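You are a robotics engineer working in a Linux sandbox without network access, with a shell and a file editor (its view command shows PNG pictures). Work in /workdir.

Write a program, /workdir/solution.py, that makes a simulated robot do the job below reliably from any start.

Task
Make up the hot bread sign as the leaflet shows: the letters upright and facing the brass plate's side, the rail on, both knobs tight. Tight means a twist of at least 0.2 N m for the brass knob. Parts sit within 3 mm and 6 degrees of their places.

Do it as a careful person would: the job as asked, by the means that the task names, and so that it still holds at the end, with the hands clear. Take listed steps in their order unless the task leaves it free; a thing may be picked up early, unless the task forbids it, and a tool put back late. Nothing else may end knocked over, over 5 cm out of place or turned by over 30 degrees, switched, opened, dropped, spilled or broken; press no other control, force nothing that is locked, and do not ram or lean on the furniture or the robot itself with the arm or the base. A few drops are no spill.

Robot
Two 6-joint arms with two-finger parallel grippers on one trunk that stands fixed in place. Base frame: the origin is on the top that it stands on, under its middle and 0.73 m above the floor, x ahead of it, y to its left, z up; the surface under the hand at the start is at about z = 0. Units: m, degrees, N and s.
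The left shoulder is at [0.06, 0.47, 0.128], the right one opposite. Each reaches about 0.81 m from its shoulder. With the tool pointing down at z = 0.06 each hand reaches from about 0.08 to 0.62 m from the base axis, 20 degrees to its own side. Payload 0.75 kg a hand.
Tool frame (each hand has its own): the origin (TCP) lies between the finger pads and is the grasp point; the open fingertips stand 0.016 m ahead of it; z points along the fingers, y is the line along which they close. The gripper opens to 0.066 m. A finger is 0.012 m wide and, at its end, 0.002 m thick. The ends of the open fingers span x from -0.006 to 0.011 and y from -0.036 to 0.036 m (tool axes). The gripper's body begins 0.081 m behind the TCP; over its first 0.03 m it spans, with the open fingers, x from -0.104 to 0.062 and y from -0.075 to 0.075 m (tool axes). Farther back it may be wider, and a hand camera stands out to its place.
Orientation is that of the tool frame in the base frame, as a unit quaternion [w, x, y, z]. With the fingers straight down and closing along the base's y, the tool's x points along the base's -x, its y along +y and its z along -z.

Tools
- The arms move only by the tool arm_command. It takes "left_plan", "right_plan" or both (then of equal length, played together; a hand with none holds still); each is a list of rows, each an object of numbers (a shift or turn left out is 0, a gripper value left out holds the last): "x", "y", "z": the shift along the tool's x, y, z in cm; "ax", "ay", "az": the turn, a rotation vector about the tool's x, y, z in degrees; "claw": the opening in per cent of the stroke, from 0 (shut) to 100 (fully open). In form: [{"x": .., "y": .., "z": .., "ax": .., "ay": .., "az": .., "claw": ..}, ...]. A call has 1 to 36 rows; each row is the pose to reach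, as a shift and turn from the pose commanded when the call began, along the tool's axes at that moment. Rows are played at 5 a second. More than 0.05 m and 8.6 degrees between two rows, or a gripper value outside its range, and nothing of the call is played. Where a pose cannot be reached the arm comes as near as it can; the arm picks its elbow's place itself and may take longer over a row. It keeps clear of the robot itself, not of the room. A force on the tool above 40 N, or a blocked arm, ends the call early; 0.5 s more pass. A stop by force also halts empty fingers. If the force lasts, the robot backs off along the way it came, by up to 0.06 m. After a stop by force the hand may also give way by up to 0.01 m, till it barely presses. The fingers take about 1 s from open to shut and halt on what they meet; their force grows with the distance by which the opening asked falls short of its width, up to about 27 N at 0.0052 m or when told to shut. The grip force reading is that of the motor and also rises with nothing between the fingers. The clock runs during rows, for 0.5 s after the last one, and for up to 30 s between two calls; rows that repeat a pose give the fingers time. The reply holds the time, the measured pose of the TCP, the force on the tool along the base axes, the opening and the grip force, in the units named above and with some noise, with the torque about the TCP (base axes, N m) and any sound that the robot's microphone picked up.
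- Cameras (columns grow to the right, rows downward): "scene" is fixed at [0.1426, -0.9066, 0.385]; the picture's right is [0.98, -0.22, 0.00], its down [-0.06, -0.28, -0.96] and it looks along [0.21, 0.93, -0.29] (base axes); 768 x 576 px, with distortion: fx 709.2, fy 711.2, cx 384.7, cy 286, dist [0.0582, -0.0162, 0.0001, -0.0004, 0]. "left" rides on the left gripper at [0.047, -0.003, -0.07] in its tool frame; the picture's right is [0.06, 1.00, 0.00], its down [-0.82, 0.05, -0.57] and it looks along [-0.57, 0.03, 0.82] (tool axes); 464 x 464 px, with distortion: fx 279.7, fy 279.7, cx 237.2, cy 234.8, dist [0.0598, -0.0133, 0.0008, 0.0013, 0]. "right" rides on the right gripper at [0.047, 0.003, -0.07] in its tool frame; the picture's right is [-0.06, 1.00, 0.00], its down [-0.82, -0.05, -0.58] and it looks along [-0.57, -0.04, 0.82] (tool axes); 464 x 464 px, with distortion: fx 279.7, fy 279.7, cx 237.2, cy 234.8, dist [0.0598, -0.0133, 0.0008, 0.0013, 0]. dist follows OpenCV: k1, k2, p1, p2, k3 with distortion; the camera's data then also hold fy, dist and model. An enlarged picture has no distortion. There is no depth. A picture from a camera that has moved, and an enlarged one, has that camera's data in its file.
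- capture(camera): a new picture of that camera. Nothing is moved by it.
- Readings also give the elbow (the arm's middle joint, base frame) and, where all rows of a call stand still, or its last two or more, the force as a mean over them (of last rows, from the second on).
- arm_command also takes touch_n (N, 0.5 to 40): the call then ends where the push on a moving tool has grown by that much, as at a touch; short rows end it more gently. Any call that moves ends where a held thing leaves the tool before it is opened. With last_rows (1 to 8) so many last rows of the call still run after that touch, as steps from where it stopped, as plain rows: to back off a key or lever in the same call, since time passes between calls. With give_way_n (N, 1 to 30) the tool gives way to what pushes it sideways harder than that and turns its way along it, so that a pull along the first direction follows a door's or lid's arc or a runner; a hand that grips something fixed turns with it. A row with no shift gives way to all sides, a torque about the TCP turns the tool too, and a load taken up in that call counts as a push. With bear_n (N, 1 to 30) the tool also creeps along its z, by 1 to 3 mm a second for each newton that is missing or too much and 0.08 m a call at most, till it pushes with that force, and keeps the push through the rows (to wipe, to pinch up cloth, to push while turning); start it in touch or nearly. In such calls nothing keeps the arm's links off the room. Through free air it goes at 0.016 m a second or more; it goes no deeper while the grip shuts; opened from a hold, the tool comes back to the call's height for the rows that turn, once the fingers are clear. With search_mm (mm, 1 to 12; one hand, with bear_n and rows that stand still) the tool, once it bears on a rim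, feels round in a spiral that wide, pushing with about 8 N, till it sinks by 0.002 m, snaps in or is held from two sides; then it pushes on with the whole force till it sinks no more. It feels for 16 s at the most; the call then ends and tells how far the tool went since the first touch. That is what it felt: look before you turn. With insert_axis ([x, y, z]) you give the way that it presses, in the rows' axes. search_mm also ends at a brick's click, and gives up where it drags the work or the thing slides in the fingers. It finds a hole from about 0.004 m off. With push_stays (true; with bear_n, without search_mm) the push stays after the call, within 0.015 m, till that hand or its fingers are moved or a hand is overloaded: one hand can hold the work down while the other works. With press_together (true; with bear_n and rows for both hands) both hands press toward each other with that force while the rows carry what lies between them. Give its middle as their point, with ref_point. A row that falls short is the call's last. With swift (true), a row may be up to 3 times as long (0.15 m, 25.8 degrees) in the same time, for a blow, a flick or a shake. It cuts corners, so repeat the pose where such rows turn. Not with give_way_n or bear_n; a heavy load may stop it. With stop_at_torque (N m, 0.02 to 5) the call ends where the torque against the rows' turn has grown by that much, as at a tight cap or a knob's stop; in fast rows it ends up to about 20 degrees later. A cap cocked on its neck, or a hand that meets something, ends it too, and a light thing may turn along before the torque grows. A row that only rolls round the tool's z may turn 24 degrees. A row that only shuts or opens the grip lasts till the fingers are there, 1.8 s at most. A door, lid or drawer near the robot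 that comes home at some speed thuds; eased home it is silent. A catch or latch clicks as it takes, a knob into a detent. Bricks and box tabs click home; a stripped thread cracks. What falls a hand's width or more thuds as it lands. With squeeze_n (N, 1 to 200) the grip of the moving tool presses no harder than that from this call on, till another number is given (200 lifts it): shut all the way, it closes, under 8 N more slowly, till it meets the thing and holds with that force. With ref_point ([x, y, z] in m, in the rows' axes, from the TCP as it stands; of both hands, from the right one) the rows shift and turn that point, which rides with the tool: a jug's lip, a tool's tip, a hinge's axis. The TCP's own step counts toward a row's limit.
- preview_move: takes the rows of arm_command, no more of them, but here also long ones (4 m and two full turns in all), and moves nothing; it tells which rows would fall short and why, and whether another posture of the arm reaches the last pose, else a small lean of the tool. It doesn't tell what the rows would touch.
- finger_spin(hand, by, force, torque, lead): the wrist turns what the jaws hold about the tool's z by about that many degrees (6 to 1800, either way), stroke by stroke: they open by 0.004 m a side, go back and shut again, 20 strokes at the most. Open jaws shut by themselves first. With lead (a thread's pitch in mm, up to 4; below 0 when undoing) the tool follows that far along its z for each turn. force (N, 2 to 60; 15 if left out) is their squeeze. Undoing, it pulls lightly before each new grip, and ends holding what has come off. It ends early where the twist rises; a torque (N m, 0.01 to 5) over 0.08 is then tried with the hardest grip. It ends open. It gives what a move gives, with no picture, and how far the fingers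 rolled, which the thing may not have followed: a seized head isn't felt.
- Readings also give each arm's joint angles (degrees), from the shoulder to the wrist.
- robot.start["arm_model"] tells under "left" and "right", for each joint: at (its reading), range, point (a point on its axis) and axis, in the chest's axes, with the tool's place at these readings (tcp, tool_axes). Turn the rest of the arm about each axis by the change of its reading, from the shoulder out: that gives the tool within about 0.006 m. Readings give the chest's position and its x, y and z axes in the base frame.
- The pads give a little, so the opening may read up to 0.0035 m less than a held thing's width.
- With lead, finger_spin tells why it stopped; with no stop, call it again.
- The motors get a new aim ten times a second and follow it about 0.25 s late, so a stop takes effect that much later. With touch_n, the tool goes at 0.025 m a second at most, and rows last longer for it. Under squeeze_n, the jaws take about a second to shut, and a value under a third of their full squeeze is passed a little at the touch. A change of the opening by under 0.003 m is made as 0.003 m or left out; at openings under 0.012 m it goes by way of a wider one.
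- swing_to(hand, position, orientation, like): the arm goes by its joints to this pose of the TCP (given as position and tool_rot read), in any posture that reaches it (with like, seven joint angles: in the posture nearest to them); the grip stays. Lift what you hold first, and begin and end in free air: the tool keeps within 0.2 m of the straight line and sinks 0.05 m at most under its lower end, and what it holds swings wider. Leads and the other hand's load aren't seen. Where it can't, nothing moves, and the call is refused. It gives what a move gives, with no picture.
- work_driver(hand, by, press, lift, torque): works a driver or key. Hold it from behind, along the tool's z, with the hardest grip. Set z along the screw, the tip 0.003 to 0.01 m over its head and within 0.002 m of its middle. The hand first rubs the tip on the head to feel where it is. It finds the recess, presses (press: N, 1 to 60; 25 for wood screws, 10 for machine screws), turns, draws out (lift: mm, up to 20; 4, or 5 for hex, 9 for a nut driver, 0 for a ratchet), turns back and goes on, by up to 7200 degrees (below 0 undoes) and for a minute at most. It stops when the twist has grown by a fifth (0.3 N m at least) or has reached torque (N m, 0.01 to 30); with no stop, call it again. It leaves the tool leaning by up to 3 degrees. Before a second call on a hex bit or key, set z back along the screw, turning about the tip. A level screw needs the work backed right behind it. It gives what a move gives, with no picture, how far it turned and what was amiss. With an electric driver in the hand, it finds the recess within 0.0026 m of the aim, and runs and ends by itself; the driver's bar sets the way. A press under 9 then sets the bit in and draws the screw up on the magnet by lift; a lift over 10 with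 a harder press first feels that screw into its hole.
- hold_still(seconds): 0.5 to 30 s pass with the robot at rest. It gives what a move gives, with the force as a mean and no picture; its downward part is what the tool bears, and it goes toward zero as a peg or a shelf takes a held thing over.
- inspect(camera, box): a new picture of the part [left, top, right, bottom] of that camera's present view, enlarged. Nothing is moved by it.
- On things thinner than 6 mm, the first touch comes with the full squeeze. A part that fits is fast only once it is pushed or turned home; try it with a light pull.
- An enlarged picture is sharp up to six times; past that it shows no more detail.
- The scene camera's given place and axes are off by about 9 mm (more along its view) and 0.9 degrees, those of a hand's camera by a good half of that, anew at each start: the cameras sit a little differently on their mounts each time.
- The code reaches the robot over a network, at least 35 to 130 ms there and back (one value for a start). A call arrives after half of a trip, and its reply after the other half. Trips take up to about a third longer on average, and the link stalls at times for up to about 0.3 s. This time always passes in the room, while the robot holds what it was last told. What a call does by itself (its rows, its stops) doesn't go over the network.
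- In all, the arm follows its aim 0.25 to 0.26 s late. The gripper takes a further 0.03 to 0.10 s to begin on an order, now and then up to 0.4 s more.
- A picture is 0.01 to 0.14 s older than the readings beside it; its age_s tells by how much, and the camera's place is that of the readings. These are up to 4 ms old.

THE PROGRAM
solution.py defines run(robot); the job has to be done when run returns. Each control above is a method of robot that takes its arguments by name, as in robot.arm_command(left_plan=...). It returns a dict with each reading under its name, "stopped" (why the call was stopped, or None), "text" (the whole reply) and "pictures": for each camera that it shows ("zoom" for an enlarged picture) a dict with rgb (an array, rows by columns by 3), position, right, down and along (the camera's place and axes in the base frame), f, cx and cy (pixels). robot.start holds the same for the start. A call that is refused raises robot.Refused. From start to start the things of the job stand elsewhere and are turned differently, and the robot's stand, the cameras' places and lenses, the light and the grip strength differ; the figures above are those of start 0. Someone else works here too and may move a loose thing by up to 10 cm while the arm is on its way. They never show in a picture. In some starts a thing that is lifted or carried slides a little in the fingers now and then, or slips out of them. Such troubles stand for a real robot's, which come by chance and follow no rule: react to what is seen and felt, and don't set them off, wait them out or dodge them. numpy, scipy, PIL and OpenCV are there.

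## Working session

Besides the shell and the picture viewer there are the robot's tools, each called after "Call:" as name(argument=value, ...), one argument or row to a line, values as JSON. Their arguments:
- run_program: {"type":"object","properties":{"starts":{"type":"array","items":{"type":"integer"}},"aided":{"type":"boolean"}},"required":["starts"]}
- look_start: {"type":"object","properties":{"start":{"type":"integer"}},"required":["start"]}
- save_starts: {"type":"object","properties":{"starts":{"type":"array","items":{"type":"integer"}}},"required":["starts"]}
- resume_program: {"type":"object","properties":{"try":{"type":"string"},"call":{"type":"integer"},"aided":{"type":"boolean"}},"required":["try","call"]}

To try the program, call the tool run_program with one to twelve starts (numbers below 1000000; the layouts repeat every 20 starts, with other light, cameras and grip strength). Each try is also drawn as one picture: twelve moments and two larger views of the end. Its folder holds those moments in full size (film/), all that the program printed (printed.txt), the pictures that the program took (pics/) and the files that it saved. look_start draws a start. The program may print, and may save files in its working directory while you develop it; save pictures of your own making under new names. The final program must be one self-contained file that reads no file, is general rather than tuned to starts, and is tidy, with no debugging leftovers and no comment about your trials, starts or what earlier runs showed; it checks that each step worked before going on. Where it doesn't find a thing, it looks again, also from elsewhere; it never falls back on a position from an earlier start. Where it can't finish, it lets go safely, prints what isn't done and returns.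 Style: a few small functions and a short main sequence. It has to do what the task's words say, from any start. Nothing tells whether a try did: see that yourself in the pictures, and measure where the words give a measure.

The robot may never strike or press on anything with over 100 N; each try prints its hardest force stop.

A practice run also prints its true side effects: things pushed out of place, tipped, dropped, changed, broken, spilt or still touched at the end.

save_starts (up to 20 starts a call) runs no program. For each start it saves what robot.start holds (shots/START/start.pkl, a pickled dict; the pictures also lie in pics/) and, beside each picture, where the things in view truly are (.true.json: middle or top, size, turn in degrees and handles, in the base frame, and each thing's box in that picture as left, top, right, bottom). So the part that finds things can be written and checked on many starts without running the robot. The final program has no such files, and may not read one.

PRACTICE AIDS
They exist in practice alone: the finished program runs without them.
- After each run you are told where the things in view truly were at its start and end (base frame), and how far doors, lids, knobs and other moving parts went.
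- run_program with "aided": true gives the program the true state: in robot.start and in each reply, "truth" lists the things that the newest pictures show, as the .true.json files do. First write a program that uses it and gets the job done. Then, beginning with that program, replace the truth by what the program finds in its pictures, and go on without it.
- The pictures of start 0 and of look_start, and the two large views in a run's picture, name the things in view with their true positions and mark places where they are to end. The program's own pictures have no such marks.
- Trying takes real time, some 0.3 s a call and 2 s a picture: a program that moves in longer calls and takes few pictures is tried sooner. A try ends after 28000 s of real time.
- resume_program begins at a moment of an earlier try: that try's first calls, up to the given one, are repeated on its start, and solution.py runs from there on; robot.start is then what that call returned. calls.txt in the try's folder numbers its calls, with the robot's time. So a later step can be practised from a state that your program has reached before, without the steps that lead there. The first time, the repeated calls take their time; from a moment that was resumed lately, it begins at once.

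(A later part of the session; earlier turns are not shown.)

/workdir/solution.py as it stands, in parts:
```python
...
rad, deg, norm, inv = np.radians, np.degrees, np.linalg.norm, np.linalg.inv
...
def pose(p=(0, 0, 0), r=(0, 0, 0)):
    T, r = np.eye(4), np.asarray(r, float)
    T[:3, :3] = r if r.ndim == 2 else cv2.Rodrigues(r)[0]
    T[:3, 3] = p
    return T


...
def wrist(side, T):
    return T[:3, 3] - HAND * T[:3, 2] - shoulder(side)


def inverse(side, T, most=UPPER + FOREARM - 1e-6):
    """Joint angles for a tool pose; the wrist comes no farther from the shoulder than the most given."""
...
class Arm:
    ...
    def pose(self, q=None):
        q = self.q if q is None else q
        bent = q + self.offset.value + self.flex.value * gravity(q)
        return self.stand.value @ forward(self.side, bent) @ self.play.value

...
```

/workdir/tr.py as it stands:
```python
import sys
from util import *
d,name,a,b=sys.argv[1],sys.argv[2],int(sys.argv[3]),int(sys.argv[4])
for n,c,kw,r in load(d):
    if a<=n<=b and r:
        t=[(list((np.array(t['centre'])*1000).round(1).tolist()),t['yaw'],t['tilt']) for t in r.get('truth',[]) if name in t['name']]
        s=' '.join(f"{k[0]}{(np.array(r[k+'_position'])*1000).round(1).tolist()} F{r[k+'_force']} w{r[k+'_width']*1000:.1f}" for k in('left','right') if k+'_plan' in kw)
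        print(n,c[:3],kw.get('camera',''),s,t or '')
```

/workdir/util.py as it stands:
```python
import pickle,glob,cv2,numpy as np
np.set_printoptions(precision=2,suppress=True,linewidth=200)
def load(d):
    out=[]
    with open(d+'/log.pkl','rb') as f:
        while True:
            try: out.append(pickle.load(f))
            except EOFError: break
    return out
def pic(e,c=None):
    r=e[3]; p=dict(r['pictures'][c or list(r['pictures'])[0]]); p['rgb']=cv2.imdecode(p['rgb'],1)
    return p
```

View /workdir/pics/m.png

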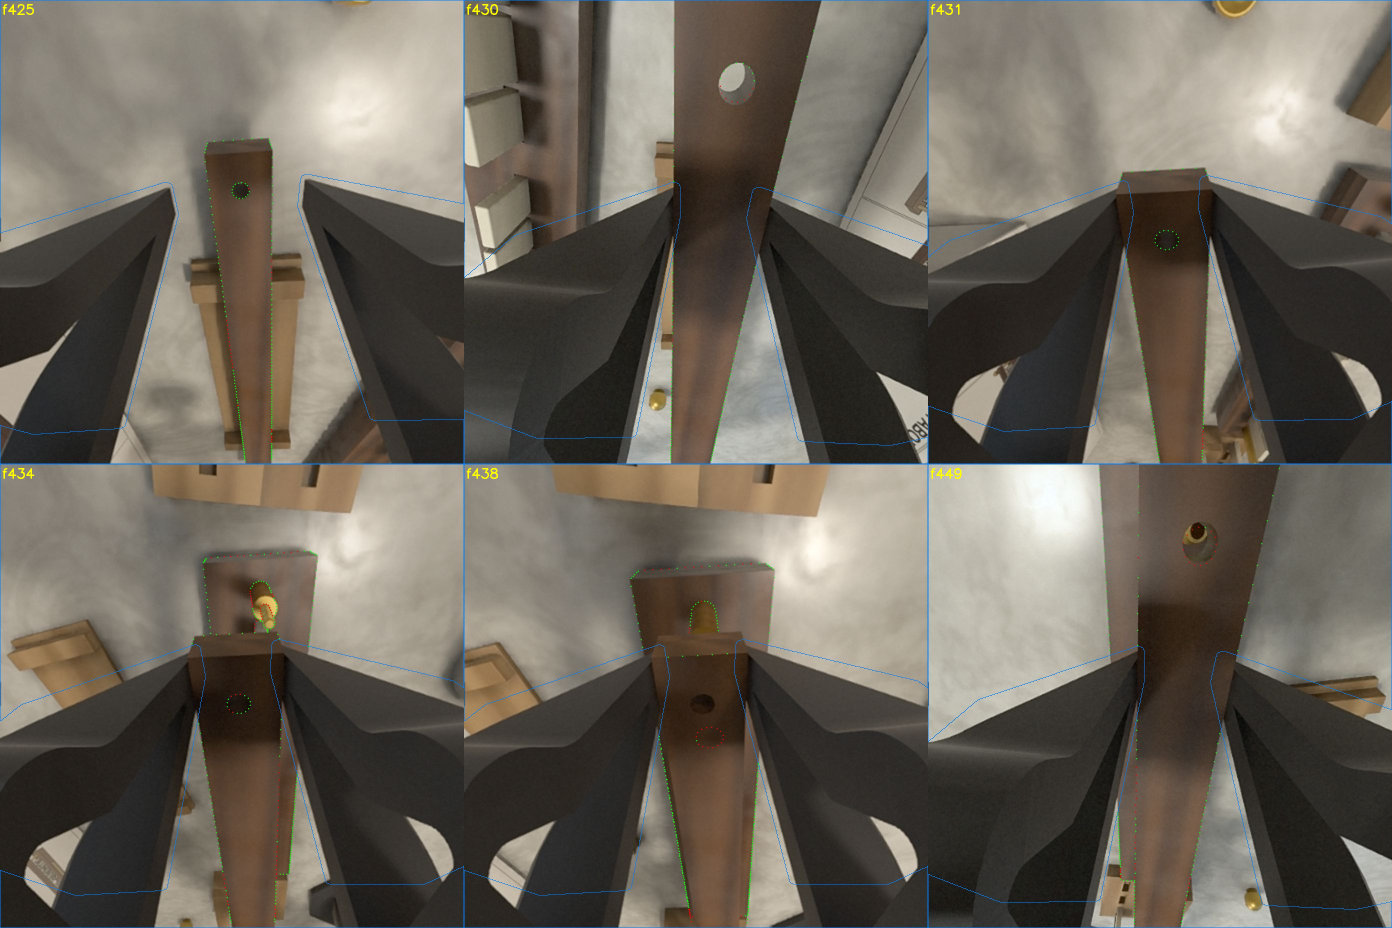

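```bash
cd /workdir && grep -E "^(16[3-9]) " runs/018_start100/dev.txt | cut -c1-330; python3 tr.py runs/018_start100 "sign base" 163 169 | cut -c1-200;  grep -E "^(54[3-9]|55[0-3]) " runs/018_start102/dev.txt | cut -c1-330; python3 - <<'E'
import pickle,numpy as np
F=pickle.load(open('found.pkl','rb'))
for n in sorted(F): print(n,{k:[(T[:3,3]*1000).round().astype(int).tolist()+[int(np.degrees(np.arctan2(T[1,0],T[0,0])))] for T in v] for k,v in F[n].items() if k in('rail','rail rest','base','leaflet')})
E
```

```text
164 r sees base 0.87/139 d[-0.8 -0.1 0. ] [-0.2 0. -0.2] -> [293.3 -0.7 0. ] [0.1 0. -83.8]
164 r sees tile 0.94/63 d[0. 0. 0.1] [0. 0.2 0. ] -> [20.1 -0.3 45.5] [179.6 21.3 0. ]
165 REPLY {'stopped': 'stopped in row 3 (right hand): the force on the tool passed its limit at 40 N (the readings are from after the stop); the commanded pose is now the measured one', 'stops so far': '1, the hardest at 40 N', 'stopped in row 3 (right hand)': 'the force on the tool passed its limit at 40 N (the readings are fro
166 REPLY {'stops so far': '1, the hardest at 40 N'}
166 TROUBLE the arm fell short: stopped in row 3 (right hand): the force on the tool passed its limit at 40 N (the readings are from after the stop); the commanded pose is now the measured one
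167 REPLY {'stopped': 'stopped in row 3 (right hand): the force on the tool passed its limit at 40 N (the readings are from after the stop); the commanded pose is now the measured one', 'stops so far': '2, the hardest at 40 N', 'stopped in row 3 (right hand)': 'the force on the tool passed its limit at 40 N (the readings are fro
168 REPLY {'stops so far': '2, the hardest at 40 N'}
168 TROUBLE the arm fell short: stopped in row 3 (right hand): the force on the tool passed its limit at 40 N (the readings are from after the stop); the commanded pose is now the measured one
168 END real 205 cpu 16
163 arm  r[300.1, 114.9, 135.8] F[-14.8, -27.9, -5.9] w8.1 [([291.0, 0.0, 48.0], -84.0, 0)]
164 cap right  [([291.0, 0.0, 48.0], -84.0, 0)]
165 arm  r[298.1, 114.1, 128.3] F[-0.2, 0.1, 2.4] w8.1 [([291.0, 0.0, 48.0], -84.0, 0)]
166 swi   [([291.0, 0.0, 48.0], -84.0, 0)]
167 arm  r[295.4, 106.9, 134.0] F[-13.1, -26.8, -5.2] w8.1 [([291.0, 0.0, 48.0], -84.0, 0)]
168 swi   [([291.0, 0.0, 48.0], -84.0, 0)]
543 r sees knob 0.83/62 0.82/62 d[0.3 -1.1 -0.1] [-0.1 -0.1 -0.3] -> [185.8 -420.7 -0. ] [0. -0. 0.2]
544 REPLY {'right hand out of reach, approached as far as the arm can': "row 9 (row 9: the arm would meet the robot's body; short by 0.007 m and 0.0 degrees)"}
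545 TROUBLE the arm fell short: None
546 ROUTE knob from [185.8 -420.7 -0. ] [0. -0. 0.2] stops 0 to [196.4 -163.1 90.8] [-0.1 0. 73.2] {'right': '[0. 0. 21.] [-180. 0. -150.]'} 0.2
549 r sees knob 0.84/62 0.89/62 d[0.5 -0.2 0. ] [-0. -0.1 -0. ] -> [185.9 -420.8 -0. ] [0. -0. 0.1]
550 REPLY {'right hand out of reach, approached as far as the arm can': "row 9 (row 9: the arm would meet the robot's body; short by 0.003 m and 0.0 degrees)"}
551 r sees knob 0.77/62 0.79/62 d[0.2 -0.6 -0.1] [-0. -0. -0.8] -> [186. -421. -0.] [0. -0. -0.7]
552 REPLY {'right hand out of reach, approached as far as the arm can': "row 2 (row 2: the arm would meet the robot's body; short by 0.003 m and 0.0 degrees)"}
553 TROUBLE a call was refused: it found no way there; nothing moved
0 {'rail rest': [[435, -4, 0, 91]], 'leaflet': [[549, -41, 0, -84]]}
2 {'rail rest': [[418, 71, 0, 92]]}
7 {'rail rest': [[315, 102, 0, 94]], 'leaflet': [[480, 100, 0, -77]]}
8 {'rail rest': [[372, 112, 0, 83]], 'leaflet': [[497, 119, 0, -92]]}
10 {'rail rest': [[343, 67, 0, 90]], 'leaflet': [[454, 129, 0, -88]]}
13 {'rail rest': [[454, -5, 0, 83]], 'leaflet': [[540, -82, 0, -85]]}
14 {'rail rest': [[446, -55, 0, 89]], 'leaflet': [[529, -82, 0, -91]]}
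15 {'rail rest': [[410, -35, 0, 90]], 'leaflet': [[498, -65, 0, -87]]}
18 {'rail rest': [[386, 21, 0, 90]]}
19 {'rail rest': [[400, 58, 0, 85]], 'leaflet': [[509, -24, 0, -94]]}
```

```bash
cd /workdir && export OMP_NUM_THREADS=1 && python3 - <<'E'
from util import *
import solution as m
from scipy.spatial.transform import Rotation as R
D=[]
for d in sorted(glob.glob('runs/01[78]_*')):
    for n,c,kw,r in load(d):
        for s in('left','right'):
            if s+'_plan' in kw and r:
                w,x,y,z=r[s+'_tool_rot']; T=m.pose(r[s+'_position'],R.from_quat([x,y,z,w]).as_matrix())
                W=m.wrist(s,T); D.append((np.linalg.norm(W),np.linalg.norm(r[s+'_force']),bool(r['stopped'])))
                if r['stopped'] or any('out of reach' in k for k in r): print(d[-3:],n,s,round(D[-1][0],3),(W*1000).round(),np.degrees(m.inverse(s,T)).round(),r[s+'_position'],r[s+'_force'],len(kw[s+'_plan']),(r['stopped'] or '')[:17])
D=np.array(D)
for a in np.r_[.1,.2,.3,.4,np.arange(.5,.61,.01)]:
    k=(D[:,0]>=a)&(D[:,0]<a+(.1 if a<.5 else .01))
    if k.any(): print(round(a,2),k.sum(),np.percentile(D[k,1],[50,90,100]).round(),D[k,2].sum())
E
```

```text
100 165 right 0.598 [252. 510. 185.] [ 64.  52. -61.  13.  81. -33.] [0.2981, 0.1141, 0.1283] [-0.2, 0.1, 2.4] 7 stopped in row 3 
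100 167 right 0.594 [249. 504. 191.] [ 64.  49. -56.  13.  80. -33.] [0.2954, 0.1069, 0.134] [-13.1, -26.8, -5.2] 3 stopped in row 3 
101 184 right 0.598 [210. 528. 184.] [ 68.  51. -60.  11.  83. -40.] [0.2548, 0.1221, 0.1236] [-14.5, -33.0, -8.7] 7 stopped in row 4 
101 186 right 0.593 [207. 519. 197.] [ 68.  48. -55.  11.  82. -40.] [0.251, 0.1112, 0.1361] [-12.8, -30.2, -8.3] 3 stopped in row 3 
102 544 right 0.199 [123.  49. 149.] [ 22. -39.  63.  -0.  66.  -9.] [0.1834, -0.421, 0.0769] [-2.7, -0.2, 8.5] 10 
102 550 right 0.196 [125.  48. 144.] [ 21. -38.  63.   0.  64. -10.] [0.185, -0.4214, 0.0721] [-2.6, 0.5, 8.4] 10 
102 552 right 0.196 [124.  49. 144.] [ 22. -38.  64.  -0.  66.  -9.] [0.1795, -0.4225, 0.072] [2.5, 0.9, -1.3] 7 
102 559 right 0.189 [125.  48. 134.] [ 21. -36.  65.  -0.  61.  -8.] [0.1855, -0.4219, 0.0624] [-3.0, -2.2, 9.2] 10 
102 561 right 0.189 [125.  48. 134.] [ 21. -36.  65.  -0.  61.  -9.] [0.1854, -0.4219, 0.0621] [-2.2, -3.1, 8.1] 6 
102 567 right 0.195 [125.  48. 142.] [ 21. -38.  64.  -0.  64.  -7.] [0.184, -0.4227, 0.0699] [-1.7, -1.6, 9.6] 10 
102 569 right 0.195 [125.  47. 141.] [ 21. -37.  64.  -0.  64.  -7.] [0.1839, -0.4234, 0.0695] [-5.8, 0.7, 1.1] 7 
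102 576 right 0.196 [125.  50. 142.] [ 22. -37.  64.  -0.  65.  -6.] [0.1827, -0.4211, 0.0708] [-3.2, 1.5, 9.6] 10 
102 578 right 0.196 [125.  50. 142.] [ 22. -37.  64.  -0.  65.  -6.] [0.1828, -0.4211, 0.0706] [-3.6, 1.1, 9.1] 7 
102 584 right 0.194 [126.  50. 138.] [ 22. -36.  64.   0.  63.  -5.] [0.183, -0.4211, 0.0664] [-3.8, 0.2, 9.4] 10 
102 586 right 0.194 [126.  50. 138.] [ 22. -36.  64.   0.  63.  -5.] [0.1829, -0.4212, 0.0662] [-3.3, 0.5, 9.3] 7 
102 593 right 0.205 [126.  47. 154.] [ 20. -39.  62.   0.  68.  -6.] [0.1819, -0.4245, 0.0827] [-3.3, -0.2, 8.6] 10 
102 599 right 0.199 [127.  49. 145.] [ 21. -37.  63.   0.  66.  -6.] [0.1818, -0.4226, 0.0733] [-2.8, -2.1, 9.7] 10 
103 452 left 0.399 [222. -94. 319.] [-23. -22.  19.  -1.  89.  25.] [0.2939, 0.367, 0.2475] [-1.6, 0.8, -2.7] 14 stopped in row 8 
105 511 left 0.439 [ 232. -321.  189.] [-54.  10.   8.   5.  71.  35.] [0.3035, 0.1579, 0.1177] [-2.8, 3.8, 0.4] 3 stopped in row 3 
105 511 right 0.436 [262. 290. 193.] [ 48.   9.   9.   8.  73. -43.] [0.299, -0.165, 0.1236] [-1.8, -1.3, 2.1] 3 stopped in row 3 
105 515 left 0.453 [ 273. -206.  298.] [-37.  -3.   4.   4.  89.  26.] [0.3422, 0.2745, 0.2265] [2.3, -2.4, 1.3] 16 stopped in row 5 
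109 531 right 0.417 [206.   5. 363.] [  1. -28.  14.   1. 105. -20.] [0.2615, -0.4607, 0.291] [0.8, -1.8, 2.6] 19 stopped in row 17
111 600 left 0.383 [204. -91. 310.] [-24. -26.  23.  -1.  92.  25.] [0.2651, 0.3756, 0.2386] [0.5, 1.5, 0.2] 13 stopped in row 6 
112 193 right 0.591 [214. 517. 192.] [ 68.  47. -53.  -0.  85. -24.] [0.2896, 0.081, 0.124] [-13.2, -30.2, -9.1] 7 stopped in row 3 
0.1 12 [10. 10. 10.] 0.0
0.2 360 [ 9. 13. 33.] 0.0
0.3 1098 [ 9. 14. 30.] 2.0
0.4 2284 [11. 18. 40.] 4.0
0.5 209 [10. 19. 24.] 0.0
0.51 214 [ 9. 20. 24.] 0.0
0.52 209 [10. 22. 26.] 0.0
0.53 219 [17. 23. 29.] 0.0
0.54 183 [20. 25. 29.] 0.0
0.55 173 [22. 28. 32.] 0.0
0.56 101 [25. 30. 35.] 0.0
0.57 159 [24. 32. 36.] 0.0
0.58 86 [30. 34. 37.] 0.0
0.59 8 [33. 35. 37.] 5.0
0.6 4 [32. 34. 35.] 0.0
```

```bash
cd /workdir && export OMP_NUM_THREADS=1 && python3 - <<'E'
from util import *
import solution as m
from scipy.spatial.transform import Rotation as R
for d in sorted(glob.glob('runs/01[678]_*')):
    D={'left':[],'right':[]}
    for n,c,kw,r in load(d):
        for s in D:
            if s+'_plan' in kw and r:
                w,x,y,z=r[s+'_tool_rot']; T=m.pose(r[s+'_position'],R.from_quat([x,y,z,w]).as_matrix())
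                W=m.wrist(s,T); D[s].append((np.linalg.norm(W),np.linalg.norm(r[s+'_force'])))
    out=''
    for s in D:
        X=np.array(D[s])
        out+=' | '+' '.join(f"{X[k,1].max():2.0f}" if (k:=(X[:,0]>=a)&(X[:,0]<a+.015)).any() else ' -' for a in (.52,.535,.55,.565,.58))
    print(d.split('start')[1].rjust(3),out)
E
```

```text
 41  | 18 19  -  -  - | 21 23  -  -  -
 43  | 19 20  -  -  - | 19 22  -  -  -
 44  | 21 23  -  -  - | 20 22  -  -  -
 45  | 19 20  -  -  - | 21 23  -  -  -
 46  | 18 20  -  -  - | 19 22  -  -  -
 49  | 17 19  -  -  - | 16 20  -  -  -
 50  | 18 21  -  -  - | 19 22  -  -  -
 51  | 16 18  -  -  - | 21 25  -  -  -
 52  | 20 20  -  -  - | 20 23  -  -  -
 54  | 21 23  -  -  - | 17 21  -  -  -
 56  | 19 22  -  -  - | 18 22  -  -  -
 57  | 17 20  -  -  - | 17 22  -  -  -
 60  |  - 25  -  - 31 | 23 23  -  - 33
 62  | 18 20  -  - 29 | 19 22  -  -  -
 67  | 23 20  - 24  - |  - 22  -  - 29
 68  | 19 21 20 25  - | 19 21 20  -  -
 70  | 18 22 23  -  - |  - 23  - 29  -
 73  |  - 24 26  -  - | 22 21 27 24  -
 74  | 23 24 25  -  - |  - 20 20  - 30
 75  |  7 23  -  -  - | 23 28  - 31  -
 78  | 19 25  -  - 31 | 22 23  -  -  -
 79  | 21 25  -  -  - | 19 19  - 23  -
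 90  | 19 22 23  -  - |  - 22  - 26  -
 94  | 22 23 25  -  - | 19 20  -  - 16
100  | 19 23 25  - 30 | 23 23 27  - 35
101  |  8 19 22  -  - | 24 25 29  - 34
102  | 22 23  - 29  - | 19 24 26 27  -
103  | 26 23 28 28 30 | 19 25 25 34 37
104  | 25 29 27 30  - | 21 24 25 36 31
105  | 21 21 26 35 32 | 24 26 28 35 34
106  | 23 27 28 33 29 | 24 25 33 29 34
107  | 26 21 24 28 28 | 25 23 30 27 31
108  | 22 22 24 27  - | 18 26 30 29 32
109  | 20 21 22 32 37 | 20 21 24 27 31
111  | 20 22 24 26  - |  - 26 32 10 35
112  | 21 21  -  -  - | 21 24 23 35 34
```

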